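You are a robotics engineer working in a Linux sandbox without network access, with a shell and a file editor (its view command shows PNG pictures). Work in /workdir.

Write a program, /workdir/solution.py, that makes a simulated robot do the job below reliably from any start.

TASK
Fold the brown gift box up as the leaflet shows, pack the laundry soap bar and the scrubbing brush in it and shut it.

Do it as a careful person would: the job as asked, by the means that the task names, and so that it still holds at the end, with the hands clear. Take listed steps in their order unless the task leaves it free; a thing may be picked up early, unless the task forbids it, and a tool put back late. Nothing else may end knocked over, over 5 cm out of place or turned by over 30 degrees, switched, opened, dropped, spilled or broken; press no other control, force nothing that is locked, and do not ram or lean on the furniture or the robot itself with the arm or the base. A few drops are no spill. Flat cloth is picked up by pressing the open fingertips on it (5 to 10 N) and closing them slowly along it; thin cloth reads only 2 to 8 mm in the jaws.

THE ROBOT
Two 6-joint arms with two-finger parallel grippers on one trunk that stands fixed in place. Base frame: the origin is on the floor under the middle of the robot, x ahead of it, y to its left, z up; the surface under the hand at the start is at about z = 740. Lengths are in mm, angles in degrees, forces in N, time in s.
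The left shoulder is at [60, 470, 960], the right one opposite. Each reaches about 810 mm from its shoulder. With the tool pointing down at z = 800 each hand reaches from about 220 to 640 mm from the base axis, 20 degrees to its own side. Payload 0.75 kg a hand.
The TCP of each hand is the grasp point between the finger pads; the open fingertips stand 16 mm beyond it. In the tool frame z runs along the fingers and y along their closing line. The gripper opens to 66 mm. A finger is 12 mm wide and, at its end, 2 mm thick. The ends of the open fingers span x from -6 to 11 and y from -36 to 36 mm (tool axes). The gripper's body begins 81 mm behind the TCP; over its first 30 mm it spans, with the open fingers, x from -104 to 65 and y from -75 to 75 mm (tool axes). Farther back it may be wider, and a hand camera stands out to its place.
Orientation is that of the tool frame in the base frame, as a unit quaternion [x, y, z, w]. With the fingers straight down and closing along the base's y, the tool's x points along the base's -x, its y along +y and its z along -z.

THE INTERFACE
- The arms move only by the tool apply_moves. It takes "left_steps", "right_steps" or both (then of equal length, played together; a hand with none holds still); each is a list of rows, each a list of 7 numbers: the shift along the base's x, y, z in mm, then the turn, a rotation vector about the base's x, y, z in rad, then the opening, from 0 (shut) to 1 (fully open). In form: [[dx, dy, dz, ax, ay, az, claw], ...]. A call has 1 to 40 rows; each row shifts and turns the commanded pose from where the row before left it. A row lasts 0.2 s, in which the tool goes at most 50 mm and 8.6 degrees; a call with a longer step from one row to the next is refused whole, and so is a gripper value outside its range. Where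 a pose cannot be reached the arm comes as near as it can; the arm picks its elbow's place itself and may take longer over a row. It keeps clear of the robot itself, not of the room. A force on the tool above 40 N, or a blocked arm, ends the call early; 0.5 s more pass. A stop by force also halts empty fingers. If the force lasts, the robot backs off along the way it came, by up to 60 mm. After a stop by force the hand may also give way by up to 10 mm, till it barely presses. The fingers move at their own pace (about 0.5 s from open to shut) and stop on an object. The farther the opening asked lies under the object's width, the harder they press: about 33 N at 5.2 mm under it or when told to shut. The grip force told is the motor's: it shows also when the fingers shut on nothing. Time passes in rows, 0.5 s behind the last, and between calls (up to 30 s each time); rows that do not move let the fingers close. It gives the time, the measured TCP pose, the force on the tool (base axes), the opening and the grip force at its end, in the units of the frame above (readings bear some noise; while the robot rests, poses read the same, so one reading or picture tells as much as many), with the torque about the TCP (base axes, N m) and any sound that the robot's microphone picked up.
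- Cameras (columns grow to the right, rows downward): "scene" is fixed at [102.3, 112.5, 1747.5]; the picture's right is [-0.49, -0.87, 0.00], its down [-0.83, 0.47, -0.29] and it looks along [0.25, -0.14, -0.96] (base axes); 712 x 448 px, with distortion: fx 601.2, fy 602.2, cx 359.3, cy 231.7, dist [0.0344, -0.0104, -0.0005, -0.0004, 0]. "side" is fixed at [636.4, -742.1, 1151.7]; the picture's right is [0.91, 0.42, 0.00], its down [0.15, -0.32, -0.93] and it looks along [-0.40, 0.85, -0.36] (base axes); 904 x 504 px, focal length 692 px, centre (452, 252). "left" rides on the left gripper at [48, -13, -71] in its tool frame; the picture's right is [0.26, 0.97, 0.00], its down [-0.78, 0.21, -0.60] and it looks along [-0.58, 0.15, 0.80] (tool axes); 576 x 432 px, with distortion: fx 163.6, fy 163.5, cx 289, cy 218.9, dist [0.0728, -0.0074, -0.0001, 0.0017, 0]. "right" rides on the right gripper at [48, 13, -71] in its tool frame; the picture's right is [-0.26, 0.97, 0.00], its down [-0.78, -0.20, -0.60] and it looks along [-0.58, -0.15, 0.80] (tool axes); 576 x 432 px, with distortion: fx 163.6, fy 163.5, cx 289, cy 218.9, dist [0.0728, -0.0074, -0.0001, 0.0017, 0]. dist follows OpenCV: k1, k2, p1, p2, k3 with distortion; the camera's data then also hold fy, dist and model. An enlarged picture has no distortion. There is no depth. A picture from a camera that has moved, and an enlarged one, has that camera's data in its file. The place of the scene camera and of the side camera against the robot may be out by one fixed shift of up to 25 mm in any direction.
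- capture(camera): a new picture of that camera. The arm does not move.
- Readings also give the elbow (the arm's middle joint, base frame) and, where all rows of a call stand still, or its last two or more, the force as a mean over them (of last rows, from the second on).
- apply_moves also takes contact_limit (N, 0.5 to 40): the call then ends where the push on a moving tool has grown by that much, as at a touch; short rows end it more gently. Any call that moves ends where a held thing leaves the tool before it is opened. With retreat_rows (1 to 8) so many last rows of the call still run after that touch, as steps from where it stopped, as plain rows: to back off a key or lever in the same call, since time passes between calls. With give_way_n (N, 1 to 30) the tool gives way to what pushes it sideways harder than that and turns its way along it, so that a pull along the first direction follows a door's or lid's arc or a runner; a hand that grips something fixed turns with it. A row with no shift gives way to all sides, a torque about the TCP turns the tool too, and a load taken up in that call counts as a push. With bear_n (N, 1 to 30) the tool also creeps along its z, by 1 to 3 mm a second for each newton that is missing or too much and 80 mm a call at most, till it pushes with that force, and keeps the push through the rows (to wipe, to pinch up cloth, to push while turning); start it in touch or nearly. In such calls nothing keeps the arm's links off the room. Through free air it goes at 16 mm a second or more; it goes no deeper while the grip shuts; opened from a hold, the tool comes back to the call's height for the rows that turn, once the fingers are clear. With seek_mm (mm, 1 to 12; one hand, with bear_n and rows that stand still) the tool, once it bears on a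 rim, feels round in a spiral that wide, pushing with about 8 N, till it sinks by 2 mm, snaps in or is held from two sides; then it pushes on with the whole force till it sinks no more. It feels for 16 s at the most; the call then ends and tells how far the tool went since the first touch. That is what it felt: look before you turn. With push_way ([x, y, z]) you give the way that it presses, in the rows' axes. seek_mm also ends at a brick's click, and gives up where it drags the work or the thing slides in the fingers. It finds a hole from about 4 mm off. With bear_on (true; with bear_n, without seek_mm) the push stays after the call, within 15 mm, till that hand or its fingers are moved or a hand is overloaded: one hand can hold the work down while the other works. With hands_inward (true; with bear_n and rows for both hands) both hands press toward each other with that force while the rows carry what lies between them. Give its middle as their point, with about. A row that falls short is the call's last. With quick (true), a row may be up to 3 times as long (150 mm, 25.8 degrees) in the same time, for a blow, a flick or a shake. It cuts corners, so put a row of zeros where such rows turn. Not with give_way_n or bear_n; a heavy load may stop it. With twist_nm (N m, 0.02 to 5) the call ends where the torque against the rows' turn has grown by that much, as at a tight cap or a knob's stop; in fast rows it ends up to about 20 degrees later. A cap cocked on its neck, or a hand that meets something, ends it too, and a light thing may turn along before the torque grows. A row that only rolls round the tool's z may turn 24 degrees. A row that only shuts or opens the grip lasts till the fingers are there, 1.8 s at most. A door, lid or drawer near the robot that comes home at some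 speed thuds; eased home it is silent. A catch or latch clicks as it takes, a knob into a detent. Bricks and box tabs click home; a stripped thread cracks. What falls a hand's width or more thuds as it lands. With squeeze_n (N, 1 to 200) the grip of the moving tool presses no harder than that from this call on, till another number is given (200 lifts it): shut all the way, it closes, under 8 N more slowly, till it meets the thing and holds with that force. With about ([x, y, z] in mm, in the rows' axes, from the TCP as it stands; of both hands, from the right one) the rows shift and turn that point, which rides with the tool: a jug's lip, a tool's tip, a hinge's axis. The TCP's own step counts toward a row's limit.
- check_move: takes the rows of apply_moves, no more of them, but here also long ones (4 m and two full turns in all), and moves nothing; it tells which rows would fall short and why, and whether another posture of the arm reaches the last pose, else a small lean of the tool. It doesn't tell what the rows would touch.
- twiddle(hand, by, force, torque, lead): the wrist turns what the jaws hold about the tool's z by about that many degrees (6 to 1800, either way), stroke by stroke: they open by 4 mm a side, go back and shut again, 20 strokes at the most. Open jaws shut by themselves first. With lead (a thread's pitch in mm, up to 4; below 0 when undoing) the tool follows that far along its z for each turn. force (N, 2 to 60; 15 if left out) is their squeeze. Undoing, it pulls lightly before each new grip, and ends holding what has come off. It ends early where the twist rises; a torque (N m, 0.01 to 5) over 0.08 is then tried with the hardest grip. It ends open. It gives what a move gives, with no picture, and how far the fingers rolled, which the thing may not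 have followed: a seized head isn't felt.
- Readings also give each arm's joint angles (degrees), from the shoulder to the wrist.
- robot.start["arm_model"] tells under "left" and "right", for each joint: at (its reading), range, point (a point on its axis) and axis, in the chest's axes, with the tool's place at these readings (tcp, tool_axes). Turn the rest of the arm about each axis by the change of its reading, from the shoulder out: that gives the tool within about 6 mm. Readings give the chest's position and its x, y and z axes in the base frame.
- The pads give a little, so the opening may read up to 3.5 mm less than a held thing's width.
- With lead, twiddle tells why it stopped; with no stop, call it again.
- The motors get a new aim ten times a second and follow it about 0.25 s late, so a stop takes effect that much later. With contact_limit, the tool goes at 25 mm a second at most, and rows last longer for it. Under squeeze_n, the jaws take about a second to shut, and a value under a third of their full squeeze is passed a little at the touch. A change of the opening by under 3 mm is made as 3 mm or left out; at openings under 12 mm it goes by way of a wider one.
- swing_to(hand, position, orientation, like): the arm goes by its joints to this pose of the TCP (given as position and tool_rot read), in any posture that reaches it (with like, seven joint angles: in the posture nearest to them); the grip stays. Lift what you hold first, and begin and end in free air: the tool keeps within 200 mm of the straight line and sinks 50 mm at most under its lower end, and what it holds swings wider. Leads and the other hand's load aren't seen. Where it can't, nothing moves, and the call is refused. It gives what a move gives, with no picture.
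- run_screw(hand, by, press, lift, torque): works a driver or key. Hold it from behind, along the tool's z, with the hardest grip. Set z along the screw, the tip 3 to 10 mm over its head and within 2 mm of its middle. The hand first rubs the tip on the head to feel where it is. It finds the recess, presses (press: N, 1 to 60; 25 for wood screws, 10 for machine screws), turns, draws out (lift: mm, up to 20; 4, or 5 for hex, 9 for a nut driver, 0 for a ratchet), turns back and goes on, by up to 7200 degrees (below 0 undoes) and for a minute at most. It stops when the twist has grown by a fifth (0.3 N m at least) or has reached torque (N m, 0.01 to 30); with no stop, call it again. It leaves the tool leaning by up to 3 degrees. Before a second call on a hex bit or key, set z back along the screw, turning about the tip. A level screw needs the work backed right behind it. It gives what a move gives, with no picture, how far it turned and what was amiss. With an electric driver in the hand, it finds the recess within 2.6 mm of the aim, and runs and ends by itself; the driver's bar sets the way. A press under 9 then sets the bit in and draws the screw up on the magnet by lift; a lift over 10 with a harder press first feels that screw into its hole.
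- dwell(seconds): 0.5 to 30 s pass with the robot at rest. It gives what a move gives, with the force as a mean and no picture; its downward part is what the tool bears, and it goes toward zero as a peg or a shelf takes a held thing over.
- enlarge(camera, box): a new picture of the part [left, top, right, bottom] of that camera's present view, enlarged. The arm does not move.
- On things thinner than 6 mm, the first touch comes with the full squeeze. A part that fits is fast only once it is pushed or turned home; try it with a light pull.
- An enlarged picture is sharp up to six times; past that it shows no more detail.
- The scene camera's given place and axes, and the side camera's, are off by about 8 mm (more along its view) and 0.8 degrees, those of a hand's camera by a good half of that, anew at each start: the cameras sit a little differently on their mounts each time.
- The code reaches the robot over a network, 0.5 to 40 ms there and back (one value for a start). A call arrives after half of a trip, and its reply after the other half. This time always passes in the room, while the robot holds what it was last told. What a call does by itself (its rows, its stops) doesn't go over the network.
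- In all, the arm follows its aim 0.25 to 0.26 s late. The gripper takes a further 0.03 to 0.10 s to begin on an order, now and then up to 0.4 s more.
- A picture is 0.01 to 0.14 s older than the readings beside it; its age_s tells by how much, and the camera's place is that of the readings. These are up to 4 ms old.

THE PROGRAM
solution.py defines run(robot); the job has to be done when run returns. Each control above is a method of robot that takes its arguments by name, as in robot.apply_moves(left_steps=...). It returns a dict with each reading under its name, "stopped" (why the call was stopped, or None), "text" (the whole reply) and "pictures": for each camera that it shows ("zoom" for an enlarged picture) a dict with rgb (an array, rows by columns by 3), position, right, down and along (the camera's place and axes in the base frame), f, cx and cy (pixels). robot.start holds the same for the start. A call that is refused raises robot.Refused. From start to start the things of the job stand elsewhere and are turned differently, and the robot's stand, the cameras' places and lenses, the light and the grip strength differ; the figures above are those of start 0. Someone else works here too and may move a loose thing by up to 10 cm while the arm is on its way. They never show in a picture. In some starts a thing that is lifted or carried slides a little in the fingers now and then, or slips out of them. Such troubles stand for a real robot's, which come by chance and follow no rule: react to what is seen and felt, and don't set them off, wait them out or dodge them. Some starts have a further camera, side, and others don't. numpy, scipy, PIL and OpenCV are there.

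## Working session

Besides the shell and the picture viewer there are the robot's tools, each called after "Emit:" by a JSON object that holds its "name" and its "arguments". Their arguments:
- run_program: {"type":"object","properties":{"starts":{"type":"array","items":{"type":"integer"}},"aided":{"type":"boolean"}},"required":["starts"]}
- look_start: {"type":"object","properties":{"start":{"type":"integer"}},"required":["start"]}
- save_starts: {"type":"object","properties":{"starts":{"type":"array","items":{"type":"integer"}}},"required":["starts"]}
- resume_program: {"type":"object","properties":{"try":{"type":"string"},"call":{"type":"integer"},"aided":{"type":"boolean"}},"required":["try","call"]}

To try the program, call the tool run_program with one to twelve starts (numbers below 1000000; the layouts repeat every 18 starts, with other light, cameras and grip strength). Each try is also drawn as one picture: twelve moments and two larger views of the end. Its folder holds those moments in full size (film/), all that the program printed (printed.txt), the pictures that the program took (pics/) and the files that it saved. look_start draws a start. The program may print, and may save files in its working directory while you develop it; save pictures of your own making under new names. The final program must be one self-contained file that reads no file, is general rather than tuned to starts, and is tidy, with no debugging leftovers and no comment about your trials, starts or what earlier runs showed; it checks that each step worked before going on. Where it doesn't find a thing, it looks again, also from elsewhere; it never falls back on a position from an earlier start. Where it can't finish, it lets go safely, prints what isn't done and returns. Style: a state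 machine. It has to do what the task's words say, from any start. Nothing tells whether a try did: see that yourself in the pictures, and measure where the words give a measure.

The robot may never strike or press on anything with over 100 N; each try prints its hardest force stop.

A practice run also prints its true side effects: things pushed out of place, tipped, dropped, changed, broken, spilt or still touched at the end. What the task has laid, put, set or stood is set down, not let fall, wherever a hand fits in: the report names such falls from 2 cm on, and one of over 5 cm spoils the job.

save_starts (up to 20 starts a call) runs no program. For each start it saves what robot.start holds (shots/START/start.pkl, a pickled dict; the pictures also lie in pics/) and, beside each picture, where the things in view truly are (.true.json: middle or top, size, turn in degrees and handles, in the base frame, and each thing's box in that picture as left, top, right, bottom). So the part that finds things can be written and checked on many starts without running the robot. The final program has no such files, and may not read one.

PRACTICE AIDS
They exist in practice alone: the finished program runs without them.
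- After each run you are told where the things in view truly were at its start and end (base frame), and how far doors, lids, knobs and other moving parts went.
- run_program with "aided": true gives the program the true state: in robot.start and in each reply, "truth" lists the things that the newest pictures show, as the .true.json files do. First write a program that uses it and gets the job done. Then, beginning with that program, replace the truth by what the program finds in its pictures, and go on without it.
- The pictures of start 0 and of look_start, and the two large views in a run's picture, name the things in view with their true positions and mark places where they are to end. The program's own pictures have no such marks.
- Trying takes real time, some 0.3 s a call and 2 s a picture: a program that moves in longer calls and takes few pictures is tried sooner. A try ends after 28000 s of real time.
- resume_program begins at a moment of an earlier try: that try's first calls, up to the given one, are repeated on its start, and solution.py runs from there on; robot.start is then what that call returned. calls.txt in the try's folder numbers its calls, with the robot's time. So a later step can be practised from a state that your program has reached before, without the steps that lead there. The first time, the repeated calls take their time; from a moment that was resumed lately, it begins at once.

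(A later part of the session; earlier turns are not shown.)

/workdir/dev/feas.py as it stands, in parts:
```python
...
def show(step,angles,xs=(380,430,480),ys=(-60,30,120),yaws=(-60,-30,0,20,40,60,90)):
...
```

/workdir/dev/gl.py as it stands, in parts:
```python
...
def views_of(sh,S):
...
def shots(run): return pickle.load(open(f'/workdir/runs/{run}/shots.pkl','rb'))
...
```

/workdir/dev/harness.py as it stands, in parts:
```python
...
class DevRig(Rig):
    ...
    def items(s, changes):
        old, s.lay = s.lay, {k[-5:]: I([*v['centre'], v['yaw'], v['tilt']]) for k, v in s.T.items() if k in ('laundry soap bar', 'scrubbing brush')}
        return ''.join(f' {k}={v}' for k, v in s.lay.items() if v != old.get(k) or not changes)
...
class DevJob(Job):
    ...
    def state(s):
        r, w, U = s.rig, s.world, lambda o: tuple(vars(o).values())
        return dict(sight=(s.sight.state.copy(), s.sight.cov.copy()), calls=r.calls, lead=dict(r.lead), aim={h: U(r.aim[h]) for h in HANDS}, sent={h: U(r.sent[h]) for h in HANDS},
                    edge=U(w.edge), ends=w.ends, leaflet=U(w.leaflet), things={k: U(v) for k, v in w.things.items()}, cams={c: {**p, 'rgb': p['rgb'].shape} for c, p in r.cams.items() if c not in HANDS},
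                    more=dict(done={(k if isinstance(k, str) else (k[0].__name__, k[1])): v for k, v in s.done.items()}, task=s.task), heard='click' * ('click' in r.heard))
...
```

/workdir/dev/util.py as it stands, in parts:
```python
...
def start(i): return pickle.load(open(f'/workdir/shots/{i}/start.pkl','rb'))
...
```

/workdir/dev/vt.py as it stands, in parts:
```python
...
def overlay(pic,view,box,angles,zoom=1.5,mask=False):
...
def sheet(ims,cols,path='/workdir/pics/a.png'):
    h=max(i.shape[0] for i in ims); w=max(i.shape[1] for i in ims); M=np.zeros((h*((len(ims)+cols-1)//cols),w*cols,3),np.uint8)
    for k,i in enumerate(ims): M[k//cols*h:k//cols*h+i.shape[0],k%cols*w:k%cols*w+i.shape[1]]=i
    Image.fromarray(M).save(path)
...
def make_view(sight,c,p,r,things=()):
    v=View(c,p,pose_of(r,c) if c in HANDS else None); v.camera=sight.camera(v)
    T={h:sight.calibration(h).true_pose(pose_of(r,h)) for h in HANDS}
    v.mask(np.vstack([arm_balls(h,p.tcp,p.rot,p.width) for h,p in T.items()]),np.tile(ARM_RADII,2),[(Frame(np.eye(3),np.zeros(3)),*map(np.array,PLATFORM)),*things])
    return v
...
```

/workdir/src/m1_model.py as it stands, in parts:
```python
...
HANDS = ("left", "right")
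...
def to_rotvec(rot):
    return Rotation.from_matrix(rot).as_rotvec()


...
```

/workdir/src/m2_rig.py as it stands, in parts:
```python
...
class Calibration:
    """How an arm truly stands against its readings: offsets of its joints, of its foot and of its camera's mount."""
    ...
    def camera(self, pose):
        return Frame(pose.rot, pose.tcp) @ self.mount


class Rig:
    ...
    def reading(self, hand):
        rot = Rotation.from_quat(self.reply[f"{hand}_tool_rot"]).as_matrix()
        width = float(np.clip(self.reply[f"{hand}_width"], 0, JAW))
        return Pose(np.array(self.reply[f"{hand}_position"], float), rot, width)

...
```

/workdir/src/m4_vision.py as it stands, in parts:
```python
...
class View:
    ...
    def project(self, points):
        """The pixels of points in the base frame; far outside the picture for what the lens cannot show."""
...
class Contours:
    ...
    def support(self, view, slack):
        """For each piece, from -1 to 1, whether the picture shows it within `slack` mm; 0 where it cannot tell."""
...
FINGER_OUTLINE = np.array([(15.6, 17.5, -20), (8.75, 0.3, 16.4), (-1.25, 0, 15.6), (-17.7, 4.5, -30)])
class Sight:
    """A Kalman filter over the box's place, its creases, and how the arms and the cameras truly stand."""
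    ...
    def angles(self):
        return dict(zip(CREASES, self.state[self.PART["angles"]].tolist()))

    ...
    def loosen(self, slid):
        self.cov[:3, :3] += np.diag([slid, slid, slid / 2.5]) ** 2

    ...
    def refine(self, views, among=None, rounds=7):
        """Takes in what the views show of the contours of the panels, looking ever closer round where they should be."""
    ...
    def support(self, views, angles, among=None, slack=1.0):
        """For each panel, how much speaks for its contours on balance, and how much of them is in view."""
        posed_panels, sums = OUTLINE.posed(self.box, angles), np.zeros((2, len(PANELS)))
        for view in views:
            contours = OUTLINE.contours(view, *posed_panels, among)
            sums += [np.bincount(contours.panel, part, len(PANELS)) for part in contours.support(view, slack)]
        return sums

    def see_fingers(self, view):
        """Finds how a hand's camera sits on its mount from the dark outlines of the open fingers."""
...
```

View /workdir/pics/a.png

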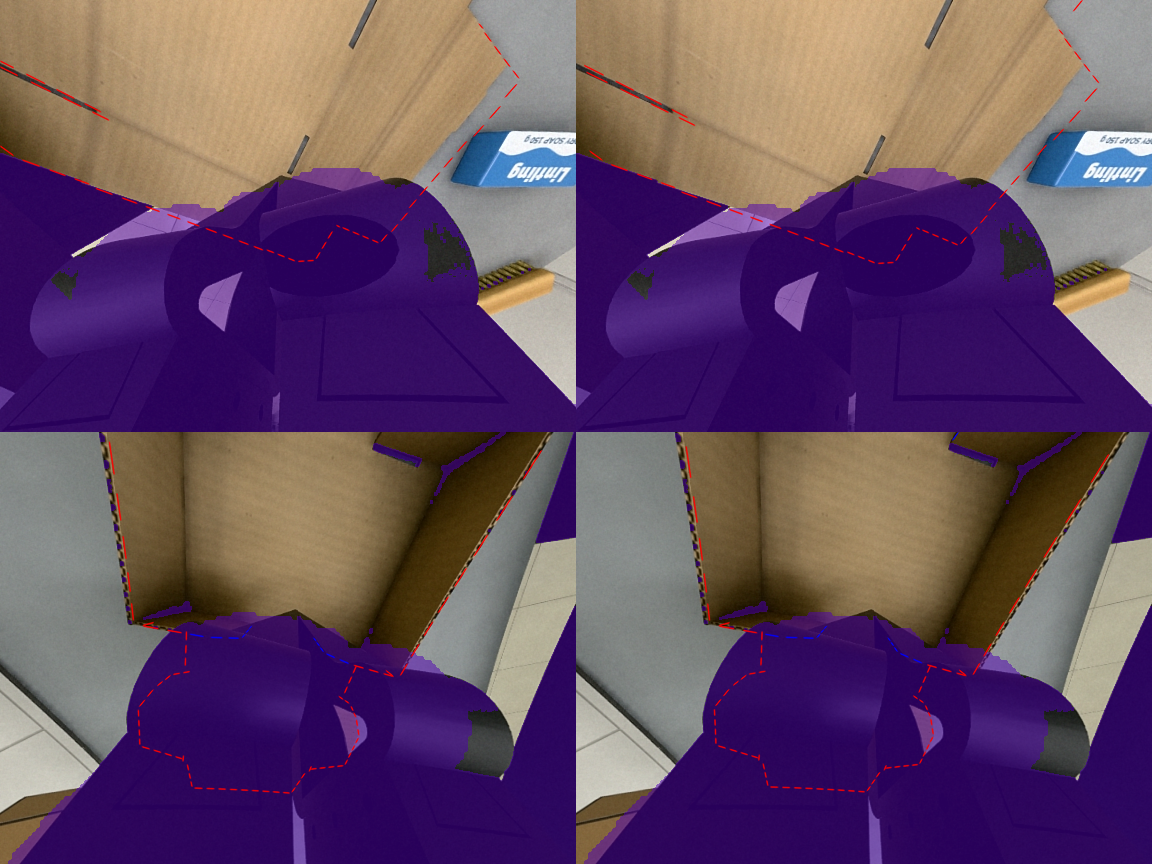

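```bash
cd /workdir; sed -n 75,245p src/m2_rig.py
```

```text
    `aim` is where each tool would rest now if nothing touched it. What is `sent` differs from that by the joints'
    sag, and by their friction, which makes each joint trail in the direction of its `lead`.
    """

    def __init__(self, robot):
        self.robot = robot
        self.reply = robot.start
        self.heard = ""
        self.calibration = {hand: Calibration(hand) for hand in HANDS}
        self.aim = {hand: self.pose(hand) for hand in HANDS}
        self.lead = {hand: np.zeros(6) for hand in HANDS}
        self.sent = {hand: self.command(hand) for hand in HANDS}

    def take(self, reply):
        if "left_position" in reply:
            self.reply = reply
            self.heard += reply["text"]
        return reply

    def recalibrate(self, calibration):
        hand = calibration.hand
        self.aim[hand] = calibration.true_pose(posed(hand, self.calibration[hand].read_posture(self.aim[hand])))
        self.calibration[hand] = calibration

    def pose(self, hand):
        return self.calibration[hand].true_pose(self.reading(hand))

    def reading(self, hand):
        rot = Rotation.from_quat(self.reply[f"{hand}_tool_rot"]).as_matrix()
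        width = float(np.clip(self.reply[f"{hand}_width"], 0, JAW))
        return Pose(np.array(self.reply[f"{hand}_position"], float), rot, width)

    def joints(self, hand):
        return np.delete(self.reply[f"{hand}_joint angles"], 2)

    def effort(self, hand):
        """The force with which the tool pushes."""
        return -np.array(self.reply[f"{hand}_force"], float)

    def moment(self, hand):
        return np.array(self.reply[f"{hand}_moment"], float)

    def command(self, hand):
        q = self.calibration[hand].read_posture(self.aim[hand])
        return posed(hand, q + np.append(JOINT_PLAY * self.lead[hand] - JOINT_SAG, 0))

    def next_row(self, hand):
        """The row that takes the command as near to the aim as one row can."""
        last, goal = self.sent[hand], self.command(hand)
        shift, spin = capped(goal.tcp - last.tcp, 49.5), capped(to_rotvec(goal.rot @ last.rot.T), np.radians(8.5))
        self.sent[hand] = Pose(last.tcp + shift, from_rotvec(spin) @ last.rot, goal.width)
        return [*map(float, shift), *map(float, spin), float(np.clip(goal.width / JAW, 0, 1))]

    def rows_to(self, hand, poses, step, angle, stuck):
        rows = []
        for pose in poses:
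            start = self.aim[hand]
            shift, spin = pose.tcp - start.tcp, to_rotvec(pose.rot @ start.rot.T)
            count = int(np.ceil(max(np.linalg.norm(shift) / step, np.degrees(np.linalg.norm(spin)) / angle, 1e-6)))
            for share in np.linspace(0, 1, count + 1)[1:]:
                before = posture(hand, self.aim[hand])
                self.aim[hand] = Pose(start.tcp + shift * share, from_rotvec(spin * share) @ start.rot, pose.width)
                if not stuck:
                    self.lead[hand] = np.clip(self.lead[hand] + 25 * (posture(hand, self.aim[hand]) - before)[:6], -1, 1)
                rows.append(self.next_row(hand))
        while max(map(abs, (row := self.next_row(hand))[:6])) > 1e-4:
            rows.append(row)
        return rows

    def move(self, paths, step=40.0, angle=8.0, stuck=False, **options):
        """Takes the hands through their lists of poses, together. A tool that is stuck only changes its push."""
        rows = {hand: self.rows_to(hand, poses, step, angle, stuck) for hand, poses in paths.items()}
        count = max(map(len, rows.values()))
        for hand in rows:
            rows[hand] += [[0.0] * 6 + [rows[hand][-1][6]]] * (count - len(rows[hand]))
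        for first in range(0, count, 40):
            steps = {f"{hand}_steps": part[first:first + 40] for hand, part in rows.items()}
            try:
                stopped = self.take(self.robot.apply_moves(**steps, **options))["stopped"]
            except self.robot.Refused as refusal:
                stopped = str(refusal)
            if stopped:
                for hand in rows:
                    self.sent[hand], self.lead[hand] = self.reading(hand).opened(self.aim[hand].width), np.zeros(6)
                    sagged = posed(hand, posture(hand, self.sent[hand]) + np.append(JOINT_SAG, 0))
                    self.aim[hand] = self.calibration[hand].true_pose(sagged)
                if "left the tool" in stopped and all(len(poses) == 1 for poses in paths.values()):
                    return self.move(paths, step, angle, stuck, **options)
                raise Trouble(stopped)

    def go(self, hand, *poses, **options):
        self.move({hand: poses}, **options)

    def settle(self, *hands, within=1.5, tries=2):
        """In free air: takes the readings as the truth about the aims, and moves again where they are off."""
        goals = {hand: self.aim[hand] for hand in hands}
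        for tries_left in range(tries, -1, -1):
            for hand in hands:
                self.aim[hand] = self.pose(hand).opened(goals[hand].width)
                self.sent[hand] = self.command(hand)
            off = {hand: [goal] for hand, goal in goals.items() if np.linalg.norm(goal.tcp - self.aim[hand].tcp) > within}
            if not off or not tries_left:
                return
            self.move(off)

    def sprung(self, hand, pose, force):
        """The aim at which the soft arm pushes with that much more force than it does at `pose`."""
        jacobian = arm_forward(hand, self.joints(hand))[2]
        give = jacobian @ (jacobian[:3].T @ force / JOINT_STIFFNESS)
        return Pose(pose.tcp + 1000 * give[:3], from_rotvec(give[3:]) @ pose.rot, pose.width)

    def push(self, hand, force):
        self.go(hand, self.sprung(hand, self.aim[hand], force), stuck=True)

    def lag_force(self, hand, goal):
        """How much harder the arm would have to push to get its TCP to a goal."""
        jacobian = arm_forward(hand, self.joints(hand))[2][:3]
        return np.linalg.solve(1000 * jacobian @ (jacobian / JOINT_STIFFNESS).T, goal.tcp - self.pose(hand).tcp)

    def lag(self, hand, goal):
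        return np.linalg.norm(goal.tcp - self.pose(hand).tcp)

    def follow(self, stops, most=8.0, step=12.0, note=None):
        """Goes through stops that give each hand a pose and the force expected there. A hand that lags pushes up to `most` harder."""
        extra = dict.fromkeys(HANDS, np.zeros(3))
        for goals in stops:
            self.move({hand: [self.sprung(hand, pose, force + extra[hand])] for hand, (pose, force) in goals.items()}, step=step)
            for hand, (pose, _) in goals.items():
                extra[hand] = capped(extra[hand] + 0.6 * self.lag_force(hand, pose), most)
            if note: note("lag " + " / ".join(",".join(f"{v:.0f}" for v in pose.tcp - self.pose(hand).tcp) for hand, (pose, _) in goals.items()))

    def hold_force(self, hand, force, tries=2, within=2.5):
        """Brings the push of a tool that is stuck on something to this force."""
        for _ in range(tries):
            error = force - self.effort(hand)
            if np.linalg.norm(error) < within:
                return
            self.push(hand, 0.7 * error)

    def touch(self, hand, pose):
        """Comes straight down to a pose, or on beyond it, until a fingertip touches something firm."""
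        self.go(hand, pose.shifted(Z * 9), step=25)
        self.settle(hand, tries=0)
        free = self.effort(hand)[2]
        for depth in (1, 5, 9, 13, 17):
            self.go(hand, pose.shifted(-Z * depth), step=5)
            if free - self.effort(hand)[2] > 4.5:
                return
        raise Trouble("the finger found nothing to press on")

    def press_on(self, hand, pose, force):
        self.touch(hand, pose)
        self.hold_force(hand, force, tries=4, within=3.5)

    def lift_off(self, hand, height):
        """Takes the load off a pressing tool, and raises it, slowly at first."""
        here = self.pose(hand).opened(self.aim[hand].width)
        rising = [here.shifted(Z * z) for z in (0, 5, 10, 20, height)]
        self.go(hand, *rising, step=22)

    def wait(self, seconds):
        self.take(self.robot.dwell(seconds=seconds))

    def picture(self, camera):
        return self.take(self.robot.capture(camera=camera))["pictures"][camera]

    def enlarged(self, camera, box):
        return self.take(self.robot.enlarge(camera=camera, box=[int(side) for side in box]))["pictures"]["zoom"]
```

```bash
cd /workdir/dev; cat > g7.py <<'EOF'
from gl import *
def go(run,k,ang,mm,show=None):
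    sh=shots(run)[k]; S=Sight(); S.state,S.cov=[a.copy() for a in sh['before']]; V=views_of(sh,S); S.loosen(1.0); h=V[0].source
    i=S.PART[h].start+np.arange(3,9); sd0=np.sqrt(np.diag(S.cov))[S.PART[h]]
    S.cov[i,i]+=np.array([ang]*3+[mm]*3)**2
    b=S.state.copy(); c0=S.camera(V[0]); S.refine(V,rounds=9); su,w=S.support(V,S.angles); c1=S.camera(V[0])
    print(run,k,h,ang,mm,'agree %.2f w %.0f'%(su.sum()/(w.sum()+4),w.sum()),'d',(S.state-b)[:3],(S.state-b)[S.PART[h]][:12],'cam',c1.origin-c0.origin,np.degrees(to_rotvec(c1.rot@c0.rot.T)),{n:round(v) for n,v in S.angles.items() if abs(v)>1.5})
    if show is not None: show.append(overlay({**sh['views'][0][1],'rgb':cv2.imdecode(sh['views'][0][1]['rgb'],1)},V[0],S.box,S.angles,1.0,True))
    return b,sd0,h,sh
for ang,mm in ((1,4),(2,6),(3,10),(5,15)): b,sd,h,sh=go('069_start2',21,ang,mm)
print('state',b[Sight.PART[h]]); print('sd',sd); print(sh['views'][0][2][h+'_joint angles'])
for k,sh in enumerate(shots('069_start2')): print(k,sh['tag'],[v[0][0] for v in sh['views']],sh['after'][Sight.PART[h]][:12],[v[2][h+'_joint angles'] for v in sh['views']][-1]) if k in (0,1,4,10,12,14,16,20,22,28) else 0
EOF
timeout 200 python3 g7.py
```

```text
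069_start2 21 right 1 4 agree 0.08 w 20 d [ 0.1 -0.2 -0. ] [ 0.   0.   0.   0.5 -0.4 -0.2 -1.3  2.6 -1.2  0.   0.   0. ] cam [-1.4  3.7 -0.5] [ 0.6  0.1 -0.1] {'front wall': -2, 'back wall': -2, 'left side': 6, 'right side': 9}
069_start2 21 right 2 6 agree -0.06 w 24 d [ 0.1 -0.1  0. ] [ 0.  -0.   0.   0.9 -0.5  0.1 -1.8  2.6  1.2  0.  -0.   0. ] cam [-2.3  4.1  2. ] [ 0.8  0.5 -0.5] {'front wall': -2, 'back wall': -2, 'left side': 6, 'right side': 9}
069_start2 21 right 3 10 agree 0.05 w 22 d [ 0.  -0.1  0. ] [ 0.  -0.   0.   0.5 -0.3  0.2 -3.   4.   0.6 -0.  -0.  -0. ] cam [-3.1  4.9  1.1] [ 0.5  0.2 -0.4] {'front wall': -2, 'back wall': -2, 'left side': 6, 'right side': 9}
069_start2 21 right 5 15 agree 0.80 w 18 d [-0.  -0.1  0. ] [ 0.  -0.   0.  -2.   1.9  2.3  6.   4.8  7.1 -0.  -0.  -0. ] cam [ 7.7 -0.6  4.9] [-2.2 -0.2 -1.4] {'front wall': -2, 'back wall': -2, 'left side': 6, 'right side': 9}
state [ -0.5   0.4   0.3  -1.9   0.7  -4.3   4.    2.5  -3.9   0.1   0.6  -0.  -10.    1.2   2.1   0.5   1.5   0.6]
sd [0.3 0.3 0.3 0.3 0.4 0.4 4.1 2.5 1.7 0.2 0.2 0.1 0.3 0.3 0.3 0.1 0.2 0.2]
[58.8, 34.0, 0.0, 84.8, -1.9, 45.0, 150.9]
0 survey ['s', 'l', 'r', 'l', 'r', 's'] [-1.2  0.6  0.2 -0.1  1.1 -5.8  5.8  3.3 -1.2 -0.2 -0.  -0. ] [63.0, 3.1, 0.0, 103.3, -1.8, 26.8, 2.0]
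1 spot ['r'] [-1.2  0.6  0.2 -0.1  1.1 -5.8  5.8  3.3 -1.2 -0.2 -0.  -0. ] [48.4, 38.3, 0.0, 71.5, 11.7, 50.0, -25.3]
4 survey ['l', 'r', 's'] [-0.6  0.6  0.1 -1.5  0.6 -4.5  4.8  3.2 -2.1 -0.   0.4 -0. ] [64.1, 20.9, 0.0, 92.0, -1.0, 20.6, 7.7]
10 survey ['l', 'r', 's'] [-0.6  0.7  0.1 -1.5  0.6 -4.6  4.5  3.3 -2.1 -0.   0.4 -0. ] [64.3, 21.2, 0.0, 92.6, -0.4, 19.4, 6.2]
12 survey ['l', 'r', 's'] [-0.6  0.7  0.  -1.5  0.6 -4.6  4.4  3.8 -2.5  0.   0.4 -0. ] [62.7, 7.3, 0.0, 113.4, -4.2, 12.6, 10.4]
14 survey ['l', 'r', 's'] [-0.7  0.6  0.  -1.7  0.5 -4.4  4.2  4.  -2.7  0.1  0.5 -0. ] [62.0, 31.6, 0.0, 74.5, -0.3, 27.2, 6.4]
16 survey ['l', 'r', 's'] [-0.5  0.4  0.3 -1.8  0.7 -4.3  4.   2.9 -4.4  0.1  0.5 -0. ] [65.3, -9.6, 0.0, 133.5, -4.5, 9.4, 10.7]
20 survey ['l', 'r', 's'] [-0.5  0.4  0.3 -1.9  0.7 -4.3  4.   2.5 -3.9  0.1  0.6 -0. ] [65.9, -8.2, 0.0, 132.1, -9.1, 9.2, 15.8]
22 survey ['l', 'r', 's'] [-0.5  0.4  0.3 -1.7  1.1 -4.5  1.8  4.4 -3.2  0.1  0.6 -0. ] [64.7, -8.8, 0.0, 132.8, -1.0, 8.1, 6.9]
28 survey ['l', 'r', 's'] [-0.4  0.4  0.3 -1.   0.8 -5.   4.8  1.3 -5.9  0.2  0.6 -0. ] [64.9, -8.5, 0.0, 132.1, -3.7, 8.6, 10.0]
```

```bash
cd /workdir/dev; cat util.py | head -40; cat > g8.py <<'EOF'
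from vt import *
ims=[]
for n in range(36):
    try: st=start(n)
    except Exception as e: continue
    S=Sight(); out=[]
    for h in HANDS:
        p=st['pictures'][h]; v=make_view(S,h,p,st); S.see_fingers(v); m=S.state[S.PART[h]][12:]; out.append(m)
        z=(m/Calibration.SPREAD[12:])
        if (n,h) in ((2,'right'),) or abs(z).max()>3:
            v.camera=Calibration(h,S.state[S.PART[h]]).mount
            im=p['rgb'].copy()
            for f in (1,-1):
                c=(FINGER_OUTLINE+Y*v.reading.width/2)*(1,f,1)
                for a,b in zip(c[:-1],c[1:]):
                    for q in v.project(a+(b-a)*np.linspace(0,1,9)[:,None]): cv2.circle(im,tuple(np.int32(q*16)),16,(255,0,0),-1,cv2.LINE_AA,4)
            cv2.putText(im,f'{n} {h}',(5,20),0,0.6,(255,0,0),2); ims.append(im[100:400])
    print(n,*out)
sheet(ims[:6],2)
EOF
timeout 300 python3 g8.py
```

```text
import json, pickle, glob, numpy as np, cv2
from PIL import Image
def loadpic(path):
    p=json.load(open(path.replace('.png','.json')))
    p={k:(np.array(v) if isinstance(v,list) else v) for k,v in p.items()}
    p['rgb']=np.array(Image.open(path).convert('RGB'))
    return p
def proj(p,X):
    X=np.asarray(X,float)-p['position']
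    z=X@p['along']; x=X@p['right']/z; y=X@p['down']/z
    if 'dist' in p and p['dist'] is not None:
        k1,k2,p1,p2,k3=p['dist']; r2=x*x+y*y; s=1+r2*(k1+r2*(k2+r2*k3))
        x,y=x*s+2*p1*x*y+p2*(r2+2*x*x), y*s+p1*(r2+2*y*y)+2*p2*x*y
    return np.stack([p['cx']+p['f']*x,p['cy']+p.get('fy',p['f'])*y],-1),z
def rectify(p,O,U,V,nu,nv):
    u,v=np.meshgrid(np.arange(nu),np.arange(nv))
    X=np.asarray(O)+u[...,None]*np.asarray(U)+v[...,None]*np.asarray(V)
    uv,z=proj(p,X); uv[z<=0]=-9
    return cv2.remap(p['rgb'],uv[...,0].astype(np.float32),uv[...,1].astype(np.float32),cv2.INTER_LINEAR)
def start(i): return pickle.load(open(f'/workdir/shots/{i}/start.pkl','rb'))
def truth(i):
    th={}
    for f in glob.glob(f'/workdir/shots/{i}/pics/*.true.json'):
        for t in json.load(open(f))['things']: th[t['name']]=t
    return th
0 [ 3.8 -3.  -0.9 -0.3  0.   0.2] [-3.8 -0.9 10.7  0.1 -0.1  0.1]
1 [ 0.6 -1.6 -1.8 -0.  -0.1 -0.2] [-4.2  1.8  1.   0.1  0.1  0.1]
2 [ 2.7 -1.  -1.3 -0.  -0.  -0.1] [-8.4  0.3  2.7 -0.1  0.1  0.3]
3 [-5.1  0.1  3.8 -0.   0.1 -0.2] [ 0.3 -2.7 -0.2  0.3  0.  -0.1]
4 [-4.5  2.3  0.5  0.4  0.  -0.6] [-1.2 -2.3  0.5  0.  -0.   0.1]
5 [-5.9  0.1  0.9 -0.2 -0.  -0.1] [ 3.1  3.8 -2.6 -0.2 -0.   0. ]
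6 [ 7.7 -2.3 -1.6 -0.   0.1  0.1] [-7.7  1.1  2.4  0.2  0.  -0.1]
7 [-3.4  3.   4.5 -0.3  0.1  0.1] [ 4.9  2.2 -7.6  0.1  0.  -0.1]
8 [ 1.8 -1.   0.2 -0.3  0.1  0.2] [-1.8  3.8 -2.2 -0.3 -0.1  0.2]
9 [ 5.6  3.1 -1.9 -0.2  0.  -0.1] [-5.6 -9.5  0.2  0.3 -0.1 -0.1]
10 [-4.6 -0.7  7.4 -0.2  0.   0.2] [ 6.5  2.5 -4.3 -0.3  0.1  0.3]
11 [ 0.1  2.2 -8.4 -0.5 -0.   0.2] [-5.8 -2.8  8.1 -0.1  0.   0.4]
12 [ 6.7 -3.3 -4.8 -0.3 -0.   0.1] [-3.6  0.7  5.2  0.1  0.  -0.2]
13 [-8.8  5.   8.2 -0.2  0.1  0.1] [-7.6 -1.2  8.   0.2  0.1 -0.2]
14 [ 0.4  3.1  3.7 -0.5 -0.   0.3] [ 0.8 -0.6  2.   0.   0.  -0.1]
15 [ 1.5  0.9 -5.7 -0.4 -0.1  0.3] [ 5.9  0.3 -2.8 -0.   0.   0.2]
16 [-2.5  0.8  2.2 -0.1  0.2 -0. ] [ 0.4  5.1  5.  -0.1  0.  -0.1]
17 [-2.2  2.9  6.3  0.   0.  -0.2] [ 5.4 -1.1 -6.3  0.2  0.   0. ]
18 [-4.   0.8 -0.8 -0.1  0.1  0.2] [-1.5  2.6 -2.1 -0.1  0.1  0.1]
19 [-2.8 -2.6 -6.6  0.2  0.  -0.5] [ 6.9  3.  -2.  -0.3  0.   0.4]
20 [-0.3  2.4  0.6 -0.2 -0.   0. ] [ 0.5 -3.2 -1.  -0.1  0.1  0.4]
21 [-6.4  0.6  6.2  0.  -0.1 -0.3] [ 7.8 -3.2 -3.9 -0.   0.1  0.4]
22 [ 3.5  2.  -7.6  0.1 -0.1 -0.3] [ 2.1  1.4 -2.7 -0.3 -0.1  0.4]
23 [ 1.8 -0.3 -6.   0.1  0.1 -0.4] [ 2.4 -5.3  1.2  0.3  0.1  0. ]
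24 [ 1.5  1.4 -2.7 -0.   0.1 -0.2] [ 3.8 -1.8 -6.4  0.1  0.1  0.1]
25 [ 1.8 -0.2 -4.8 -0.1 -0.  -0.1] [ 1.7  2.4 -4.3 -0.3  0.   0.3]
26 [  5.5   1.4 -10.1  -0.2  -0.    0.2] [-8.  -5.   2.4  0.1  0.   0.5]
27 [-1.  -2.3 -0.  -0.1  0.1  0.1] [-4.8 -2.5  8.   0.  -0.1  0.3]
28 [-0.7  1.5 -3.7 -0.1 -0.1 -0.1] [ 3.   2.  -2.7 -0.1  0.1  0.3]
29 [-5.1  0.4  2.7 -0.3  0.1  0.1] [ 6.5 -5.6 -5.7  0.1  0.1  0.2]
30 [ 4.9  0.5  1.5 -0.3  0.1  0.2] [ 5.8 -0.5  0.   0.   0.2  0.1]
31 [-0.5  0.6 -2.9 -0.  -0.   0.2] [ 2.3 -1.5 -0.8 -0.2  0.1  0.5]
32 [ 1.4 -2.3 -1.  -0.1  0.   0.1] [ 7.7  1.2 -7.4 -0.1  0.1  0.1]
33 [ 1.  -4.  -1.5  0.1  0.   0. ] [-1.4  3.1  4.4 -0.1  0.   0.2]
34 [ 1.2 -0.2 -1.1  0.1  0.  -0.2] [-4.3  4.6 -1.4 -0.4 -0.2  0.5]
35 [-1.9  5.4  1.4  0.1 -0.2 -0.5] [-8.3  2.1  8.8 -0.1 -0.   0.2]
```

```bash
cd /workdir; cat src/m3_plan.py | sed -n 1,140p; grep -n "PLATFORM\|^SIZES\|^TRUNK" src/m1_model.py
```

```text
# ---------------------------------------------------------------- planning

SIZES = {"soap bar": np.array([105.0, 48.0, 28.0]), "brush": np.array([100.0, 44.0, 31.0])}
LEAFLET = np.array([(x, y, z) for x, z in ((0, 0), (90, 285)) for y in (-215, 215)], float)
LOW_JOINTS = np.array([-170.0, -95.0, 8.0, -160.0, 16.0, -162.0])
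HIGH_JOINTS = np.array([170.0, 66.0, 165.0, 160.0, 120.0, 162.0])
LONGEST_STRETCH = 585.0
HOVER = 90.0
BODY_BERTH = 33.0  # the arms refuse to come nearer to the robot's body
TRIFLING, EASY, BEARABLE = 1.2, 3.0, 4.0  # costs of plans
PARKED = {"left": np.array([12.0, -25.0, 115.0, 0.0, 80.0, 0.0]), "right": np.array([12.0, -25.0, 115.0, 0.0, 80.0, 0.0])}


@dataclass
class World:
    """What is known of the room. The x of `edge` and of `leaflet` points away from the robot."""
    box: Frame
    edge: Frame
    leaflet: Frame
    things: dict
    angles: dict
    ends: tuple = (-np.inf, np.inf)  # of the table, along the y of `edge`
    failed: tuple = ()  # hands and poses from which a step went wrong

    def distance(self, points, skip=(), berth=BODY_BERTH):
        """Distance from points to the robot's platform and trunk (less a berth), the leaflet and the loose things."""
        nearest = np.minimum(cuboid_distance(points, *PLATFORM), np.hypot(points[..., 0], points[..., 1]) - TRUNK_RADIUS) - berth
        local = self.leaflet.inverse()(points)
        nearest = np.minimum(nearest, np.maximum(0.3 * local[..., 2] - 0.95 * local[..., 0], abs(local[..., 1]) - 260))
        for name, frame in self.things.items():
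            if name not in skip:
                size = SIZES[name]
                nearest = np.minimum(nearest, cuboid_distance(frame.inverse()(points), size * (-0.5, -0.5, 0),
                                                              size * (0.5, 0.5, 1)))
        return nearest

    def room(self, points):
        """Distance from points to anything but the arms."""
        to_box = box_distance(self.box.inverse()(points), self.angles)
        return np.minimum(np.minimum(self.distance(points), to_box), points[..., 2] - TABLE_Z)


@dataclass
class Way:
    """One way in which a hand may do its part of a step, as key poses in the box frame."""
    cost: float
    keys: list
    style: object = None


class Choice:
    """Ways with equally many key poses, less those that would run into the table or the box."""

    def __init__(self, ways, stages, touched=()):
        tcp = np.array([[key.tcp for key in way.keys] for way in ways])
        rot = np.array([[key.rot for key in way.keys] for way in ways])
        width = np.array([[key.width for key in way.keys] for way in ways])
        balls = hand_balls(tcp, rot, width)
        fingers, body = balls[..., :FINGER_COUNT, :], balls[..., FINGER_COUNT:, :]
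        room = (body[..., 2] - HAND_RADII[FINGER_COUNT:]).min((1, 2)) - 8
        for key, angles in stages:
            room = np.minimum(room, (box_distance(body[:, key], angles) - HAND_RADII[FINGER_COUNT:]).min(1) - 8)
            room = np.minimum(room, (box_distance(fingers[:, key], angles, touched) - HAND_RADII[:FINGER_COUNT]).min(1))
        keep = np.flatnonzero(room > 0)
        self.ways = [ways[i] for i in keep]
        self.tcp, self.rot, self.width = tcp[keep], rot[keep], width[keep]
        self.cost = np.array([way.cost for way in self.ways]) + np.maximum(0, 1 - room[keep] / 6)

    def within_reach(self, hand, world, touched=()):
        """The numbers of the ways that this arm can go, with their costs and the arm's spheres."""
        tcp, rot = world.box(self.tcp), world.box.rot @ self.rot
        q, stretch, _, _ = arm_inverse(hand, tcp, rot)
        slack = np.minimum(q - LOW_JOINTS, HIGH_JOINTS - q).min((1, 2))
        stretch = stretch.max(1)
        smooth = abs(np.diff(q, axis=1)).max((1, 2)) < 120
        found = np.flatnonzero((slack > 0) & (stretch < LONGEST_STRETCH) & smooth)
        balls = arm_balls(hand, tcp[found], rot[found], self.width[found])
        room = (world.distance(balls, touched) - ARM_RADII).min((1, 2))
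        cost = (self.cost[found] + np.maximum(0, 1 - slack[found] / 15) + np.maximum(0, stretch[found] - 545) / 40
                + np.maximum(0, 1 - room / 30))
        for who, pose in world.failed:
            alike = (np.linalg.norm(tcp[found, 0] - pose.tcp, axis=1) < 12) & (abs(rot[found, 0] - pose.rot).max((1, 2)) < 0.12)
            cost += 0.7 * alike * (who == hand)
        free = room > 8
        return found[free], cost[free], balls[free]


@functools.cache
def tool_turns(leans, azimuths, rolls):
    """Orientations of the tool that point down, upright or leaning, each with its lean."""
    return [(lean, tool_axes(turn(Z, azimuth) @ (sind(lean), 0, -cosd(lean)), Y) @ turn(Z, roll))
            for lean in leans for azimuth in range(0, 360, azimuths if lean else 360) for roll in range(0, 360, rolls)]


def anchor_ways(spots, leans=(0, 15, 28, 40), azimuths=30, rolls=45):
    """Shut fingers that press on one of these spots."""
    return [Way((lean / 35) ** 2, [tip_at(spot + Z * (HOVER - 20), rot), tip_at(spot, rot)], spot)
            for spot in spots for lean, rot in tool_turns(leans, azimuths, rolls)]


@dataclass
class Plan:
    """Which hand works in which way, and how the other one holds the box meanwhile."""
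    cost: float
    hand: str
    way: Way
    anchor: Way = None


def crowding(gaps):
    """What it costs that the arms come this near to each other."""
    return np.where(gaps > 12, np.maximum(0, 45 - gaps) / 15, np.inf)


def best_plan(step, world, enough=0.0):
    """The cheapest plan for a step, or the first whose cost is low enough, or None."""
    best = None
    for hand in HANDS:
        numbers, costs, balls = step.work.within_reach(hand, world, step.touched)
        if len(numbers) and step.anchors:
            holds, hold_costs, hold_balls = step.anchors.within_reach(OTHER[hand], world, step.touched)
            spots = np.array([step.anchors.ways[i].style for i in holds]).reshape(-1, 3)
            hold_costs = hold_costs + np.where(world.edge.inverse()(world.box(spots))[:, 0] > 25, 0, np.inf)
        for i in np.argsort(costs)[:12]:
            way = step.work.ways[numbers[i]]
            bound = best.cost if best else 12.0
            if costs[i] >= bound or (cost := costs[i] + step.surcharge(hand, way, world)) >= bound:
                continue
            if not step.anchors:
                best = Plan(cost, hand, way)
                continue
            totals = cost + hold_costs + step.anchor_cost(way, spots)
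            order = np.argsort(totals)
            for first in range(0, len(order), 60):
                some = order[first:first + 60]
                if totals[some[0]] >= bound:
                    break
                hovering, *pressing = hold_balls[some].swapaxes(0, 1)
192:TRUNK_RADIUS = 85.0
193:PLATFORM = ([-400, -590, 780], [172, 590, 843])
```

```bash
cd /workdir; cat src/m6_slide.py
```

```text
# ---------------------------------------------------------------- moving the box and the things

class Carry(Step):
    """Moves the box over the table by one of its standing walls."""
    name = "box"
    touched = [*SIDES, *ROLL]
    OPENING = 36.0
    LIFT = 6.0

    def __init__(self, world, places):
        angles, ways = world.angles, []
        self.places = places
        motions = [world.box.inverse() @ on_table(place) for place in places[3::3]]
        walls = [side for side in SIDES if angles[side] > 65] + ["front wall"] * bool(angles["tabs"])
        for wall, offset, finger, lean, sideways in itertools.product(walls, (-38, 0, 38), (1, -1), (-10, 0, 10), SIDEWAYS):
            hinge = hinge_of(wall)
            point = hinge.point(angles[wall], 36, offset) + Y * 3.4 * (wall == "front wall")
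            hold = tip_at(point, hinge.facing(finger, lean, sideways), self.OPENING)
            keys = [hold, *(hold.seen_from(motion) for motion in motions)]
            cost = (sideways / 30) ** 2 + (lean / 12) ** 2 + abs(offset) / 150
            ways.append(Way(cost, [keys[0].shifted(Z * 65), *keys, keys[-1].shifted(Z * 65)]))
        self.work = Choice(ways, [(1, angles)], self.touched)

    def perform(self, job, plan):
        rig, hand, hold = job.rig, plan.hand, plan.way.keys[1]
        rig.go(hand, hold.seen_from(job.world.box), step=25)
        rig.settle(hand, within=2, tries=1)
        rig.go(hand, *[rig.aim[hand].opened(0)] * 4)
        path = [hold.seen_from(on_table(place)).opened(0).shifted(Z * self.LIFT) for place in self.places]
        job.expect_box(self.places[-1], doubt=25)
        rig.go(hand, *path, step=14, angle=4)
        rig.go(hand, path[-1].shifted(-Z * (self.LIFT - 2)))
        job.note("carried")
        here = rig.aim[hand].opened(self.OPENING)
        rig.go(hand, here, here, here.shifted(Z * 65), step=22)


class Drag(Step):
    """Slides the flat blank straight over the table, under one pressing fingertip."""
    name = "box"
    PRESS = 14.0

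    def __init__(self, world, spots, shift):
        self.shift, along = shift, shift @ world.box.rot
        ways = [Way(way.cost, [*way.keys, *(key.shifted(along) for key in way.keys[::-1])], way.style)
                for way in anchor_ways(spots, (0, 15, 28, 38, 45))]
        self.work = Choice(ways, [(1, world.angles)])

    def surcharge(self, hand, way, world):
        """The finger needs the table under it."""
        ends = world.edge.inverse()(world.box(way.style) + np.outer((0, 1), self.shift))
        return 0.0 if ends[:, 0].min() > 30 else np.inf

    def take_hold(self, job, plan):
        job.rig.press_on(plan.hand, plan.way.keys[1].seen_from(job.world.box), -self.PRESS * Z)
        job.expect_box(job.world.box.flat() + self.shift, doubt=15)

    def perform(self, job, plan):
        rig, hand, extra = job.rig, plan.hand, -self.PRESS * Z
        self.take_hold(job, plan)
        start, drag = rig.pose(hand).opened(0), unit(self.shift) * self.PRESS / 2
        for share in np.linspace(0, 1, int(np.linalg.norm(self.shift) / 22) + 2)[1:]:
            pose = start.shifted(self.shift * share)
            rig.go(hand, rig.sprung(hand, pose, extra + drag), step=8)
            level = pose.shifted(Z * (rig.pose(hand).tcp - pose.tcp)[2])
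            sideways = capped((extra + 0.4 * rig.lag_force(hand, level)) * (1, 1, 0), 6)
            extra = sideways + Z * (extra[2] - 0.5 * (self.PRESS + rig.effort(hand)[2]))
            job.note("drag")
        rig.lift_off(hand, HOVER - 20)


class Fetch(Drag):
    """Slides a loose thing in the same way."""

    def __init__(self, name, world, shift):
        self.name, self.touched, self.lay_at = name, [name], world.things[name]
        super().__init__(world, [world.box.inverse()(self.lay_at((x, 0, SIZES[name][2]))) for x in (0, -18, 18)], shift)

    def look(self, job, plan):
        job.spot(self.name, plan.hand)

    def take_hold(self, job, plan):
        thing = job.world.things[self.name]
        job.rig.press_on(plan.hand, plan.way.keys[1].seen_from(job.world.box).shifted(thing.origin - self.lay_at.origin), -self.PRESS * Z)
        job.world.things[self.name] = Frame(thing.rot, thing.origin + self.shift)


def line_of_places(start, goal, count):
    return start + np.outer(np.linspace(0, 1, count), [*(goal - start)[:2], wrap(goal[2] - start[2])])


def plan_move(world, goal):
    """A step that takes the box to the goal, or as far toward it as one hand can, with its plan; or None."""
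    here, standing = world.box.flat(), max(world.angles[side] for side in SIDES) > 65
    for share in (1, 0.7, 0.45, 0.25):
        places = line_of_places(here, line_of_places(here, goal, 21)[int(20 * share)], 13)
        if standing:
            step = Carry(world, places)
        else:
            spots = lying(grid((-50, 0, 50), (-105, -40, 0, 40, 105, 205)), world.angles)
            step = Drag(world, spots, (places[-1] - here) * (1, 1, 0))
        plan = best_plan(step, world, TRIFLING)
        if plan and plan.cost < BEARABLE + 2:
            return step, plan
    return None


def rim_points(angles):
    """Points along the edges of all panels, in the box frame."""
    points = []
    for name, frame in panel_frames(angles).items():
        corners = np.pad(PANELS[name].outline, ((0, 0), (0, 1)))
        for a, b in zip(corners, np.roll(corners, 1, 0)):
            points.extend(frame(np.linspace(a, b, int(np.linalg.norm(b - a) / 40) + 1, endpoint=False)))
    return np.array(points)


def room_at(world, rim, places):
    """How much room the box has round it at each of these places, and before it would tip off the table."""
    c, s = cosd(places[:, 2:]), sind(places[:, 2:])
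    points = np.vstack([rim, rim.mean(0)])
    points = np.stack([places[:, :1] + c * points[:, 0] - s * points[:, 1], places[:, 1:2] + s * points[:, 0] + c * points[:, 1],
                       TABLE_Z + points[:, 2] + 0 * c], -1)
    middles = np.stack([points[:, -1], np.pad(places[:, :2], ((0, 0), (0, 1)))], 1)
    return np.minimum(world.distance(points, berth=0).min(1), world.edge.inverse()(middles)[..., 0].min(1) - 45)


def choose_place(world, now, later, most):
    """A place for the box where one of the steps `now` and as many as may be of `later` can be done; or None."""
    here, rim = world.box.flat(), rim_points(world.angles)
    least = min(12.0, room_at(world, rim, here[None])[0] - 1)
    turnable = max(world.angles[side] for side in SIDES) > 65

    def distance(places):
        return np.hypot(*(places - here).T[:2]) / 200 + abs(wrap(places[..., 2] - here[2])) / 60

    def burden(place, bound):
        there, total = replace(world, box=on_table(place)), distance(place)
        if total > bound or room_at(world, rim, line_of_places(here, place, 16)).min() < least:
            return np.inf
        if not any(plan_cost(step, there) < most for step in now):
            return np.inf
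        for step, weight in later:
            total += weight * (plan_cost(step, there) - TRIFLING)
            if total > bound:
                return np.inf
        return total if plan_move(world, place) else np.inf

    def best_of(places, best, bound):
        places = places[room_at(world, rim, places) > 20]
        for place in places[np.argsort(distance(places))]:
            if (total := burden(place, bound)) < bound:
                best, bound = place, total
        return best, bound

    if turnable:
        coarse = itertools.product(range(300, 620, 45), range(-300, 301, 60), range(0, 360, 18))
    else:
        coarse = itertools.product(range(260, 640, 20), range(-320, 321, 30), here[2:])
    nudges = np.array(list(itertools.product((-22, 0, 22), (-30, 0, 30), (-9, 0, 9) if turnable else (0,))), float)
    best, bound = best_of(np.vstack([list(coarse), here + 2 * nudges]), None, np.inf)
    return None if best is None else best_of(best + nudges, best, bound)[0]


SLOTS = {"soap bar": np.array([33.0, 5.0, BOARD]), "brush": np.array([-33.0, 5.0, BOARD])}


@functools.cache
def grasps():
    """Ways to take a thing across its width, in its own frame. Two in a row differ by half a turn."""
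    ways = []
    for along, across, half in itertools.product(range(-42, 43, 7), (-12, -6, 0, 6, 12), (0, 180)):
        hold = tip_at(Z * 13, turn(Z, half) @ turn(X, across) @ turn(Y, along) @ tool_axes(-Z, Y), JAW)
        ways.append(Way((along / 35) ** 2 + (across / 12) ** 2, [hold.shifted(Z * 95), hold], len(ways) // 2))
    return Choice(ways, [])


def grasp_costs(name, hand, world, mind_box=True):
    """For each kind of grasp of a loose thing that this arm can reach, its cost and its way."""
    numbers, costs, balls = grasps().within_reach(hand, replace(world, box=world.things[name]), [name])
    if mind_box:
        costs = np.where((box_distance(world.box.inverse()(balls), world.angles) - ARM_RADII).min((1, 2)) > 3, costs, np.inf)
    return {grasps().ways[numbers[i]].style: (costs[i], grasps().ways[numbers[i]]) for i in np.argsort(-costs)}


def within_grasp(name, world):
    """Whether an arm could pick a loose thing up where it lies, if the box were out of the way."""
    return any(cost < 2.2 for hand in HANDS for cost, _ in grasp_costs(name, hand, world, mind_box=False).values())


def rim_of(name):
    """Points round the foot of a loose thing."""
    return np.array(list(itertools.product(np.linspace(-0.5, 0.5, 5), (-0.5, 0.5), [0.05]))) * SIZES[name]


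def room_beside(name, world, points):
    """How far points of a loose thing are from the box and all else on the table."""
    return min(world.distance(points, [name], berth=0).min(), box_distance(world.box.inverse()(points), world.angles).min())


def plan_fetch(name, world):
    """A step that drags a loose thing to where an arm can pick it up, with its plan; or None."""
    thing = world.things[name]
    for length, heading in itertools.product((60, 90, 120, 160, 200), range(0, 360, 20)):
        shift = turn(Z, heading) @ X * length
        swept = thing(rim_of(name)) + np.linspace(0.15, 1, 7)[:, None, None] * shift
        roomy = room_beside(name, world, swept) > 10 and room_beside(name, world, swept[-1]) > 28
        moved = replace(world, things={**world.things, name: Frame(thing.rot, thing.origin + shift)})
        if roomy and world.edge.inverse()(swept)[..., 0].min() > 15 and within_grasp(name, moved):
            step = Fetch(name, world, shift)
            if plan := best_plan(step, world, TRIFLING):
                return step, plan
    return None


@dataclass
class Load:
    """A thing between the fingers, with the pose in which it was taken and where it lay then."""
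    name: str
    hand: str
    taken_at: Pose
    lay_at: Frame

    def frame(self, rig):
        now = rig.pose(self.hand)
        return Frame(now.rot, now.tcp) @ Frame(self.taken_at.rot, self.taken_at.tcp).inverse() @ self.lay_at

    def is_held(self, rig):
        """By its width, or by its thickness if it has fallen on its side."""
        return SIZES[self.name][2] - 6 < rig.pose(self.hand).width < SIZES[self.name][1] + 7

    def check(self, rig):
        if not self.is_held(rig):
            raise Trouble(f"the {self.name} is not between the fingers")

    def set_down(self, job, pose):
        """Lowers the thing until it is borne, and opens the fingers just clear of it."""
        rig = job.rig
        rig.touch(self.hand, pose.opened(0))
        self.check(rig)
        here = rig.pose(self.hand)
        if here.tcp[2] - pose.tcp[2] > 9:
            raise Trouble(f"the {self.name} has come down on something")
        here = here.opened(here.width + 8)
        rig.go(self.hand, here, here, squeeze_n=200)
        job.load = None

    def put_back(self, job):
        rig = job.rig
        here = rig.pose(self.hand).opened(0)
        rig.go(self.hand, here.shifted(Z * max(0, self.taken_at.tcp[2] + 95 - here.tcp[2])), step=20)
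        travel(rig, job.world, {self.hand: self.taken_at.shifted(Z * 95).opened(0)}, laden=self.hand)
        self.set_down(job, self.taken_at)
        job.world.things[self.name] = self.lay_at


class Transfer(Step):
    """Picks a loose thing up across its width, and sets it down at a place given in the box frame."""
    SQUEEZE = 14.0

    def __init__(self, name, angles, place, known=None):
        self.name, self.touched, self.place = name, [name], place
        ways = [Way(0.0, [key.seen_from(place).opened(SIZES[name][1] + 6) for key in way.keys], way.style) for way in grasps().ways]
        self.work = Choice(ways, [(1, angles)])
        self.known = {} if known is None else known

    def grasp(self, hand, way, world):
        key = hand, *world.box.flat()
            self.known[key] = grasp_costs(self.name, hand, world) if self.name in world.things else {}
        return self.known[key].get(way.style, (np.inf, None))

    def surcharge(self, hand, way, world):
        return self.grasp(hand, way, world)[0]

    def approach(self, plan, world):
        self.pick = self.grasp(plan.hand, plan.way, world)[1]
        return {plan.hand: self.pick.keys[0].seen_from(world.things[self.name])}

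    def look(self, job, plan):
        job.spot(self.name, plan.hand)

    def pick_up(self, job, hand):
        rig = job.rig
        above, hold = (key.seen_from(job.world.things[self.name]) for key in self.pick.keys)
        rig.go(hand, above, hold.shifted(Z * 32), step=25)
        rig.settle(hand, within=2, tries=1)
        rig.go(hand, hold, step=12)
        if rig.pose(hand).tcp[2] - hold.tcp[2] > 11:
            raise Trouble(f"a finger has landed on the {self.name}")
        rig.settle(hand, within=4, tries=1)
        rig.go(hand, hold.opened(0), squeeze_n=self.SQUEEZE)
        job.note(f"gripped {rig.pose(hand).width:.1f}")
        job.load = Load(self.name, hand, rig.pose(hand), job.world.things.pop(self.name))
        job.load.check(rig)
        rig.go(hand, above.opened(0), step=20)
        job.load.check(rig)

    def put_down(self, job, plan):
        job.load.set_down(job, plan.way.keys[1].seen_from(job.world.box))
        job.world.things[self.name] = job.world.box @ self.place

    def perform(self, job, plan):
        rig, hand = job.rig, plan.hand
        self.pick_up(job, hand)
        travel(rig, job.world, {hand: plan.way.keys[0].seen_from(job.world.box).opened(0)}, laden=hand)
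        job.load.check(rig)
        self.put_down(job, plan)
        rig.go(hand, rig.aim[hand].shifted(Z * 95), step=22)


class Pack(Transfer):
    """Sets a loose thing down in its half of the box."""

    def __init__(self, name, angles):
        super().__init__(name, angles, Frame(turn(Z, 90), SLOTS[name]))
        self.result = {name: 1}

    def put_down(self, job, plan):
        job.load.set_down(job, plan.way.keys[1].seen_from(job.glance([plan.hand])))
        job.expect(self.result)


def from_work(points):
    """How far points lie from the middle of the place that both arms reach well."""
    return np.linalg.norm(points[..., :2] - (440, 20), axis=-1)


def plan_park(name, world):
    """A step that sets a loose thing down well away from the work, with its plan; or None."""
    thing, known = world.things[name], {}
    spots = np.array(list(itertools.product(range(240, 740, 16), range(-560, 561, 16), [TABLE_Z])))
    depth, along, _ = world.edge.inverse()(spots).T
    inboard = np.min([depth, along - world.ends[0], world.ends[1] - along], 0)
    spots = spots[(inboard > 46) & (from_work(spots) > from_work(thing.origin) + 40)]
    order = np.argsort(0.1 * np.linalg.norm(spots - thing.origin, axis=1) - np.minimum(from_work(spots), 400))
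    hands = [hand for hand in HANDS if any(cost < EASY for cost, _ in grasp_costs(name, hand, world).values())]
    for spot, hand, aslant in itertools.product(spots[order], hands, (0, 180, 30, 210, -30, 150)):
        way = (spot - SHOULDER[hand])[:2]
        place = on_table([*spot[:2], np.degrees(np.arctan2(*way[::-1])) + aslant])
        if 260 < np.hypot(*way) < 665 and room_beside(name, world, place(rim_of(name))) > 22:
            step = Transfer(name, world.angles, world.box.inverse() @ place, known)
            if (plan := best_plan(step, world, TRIFLING)) and plan.cost < EASY - 0.5:
                return step, plan
    return None
```

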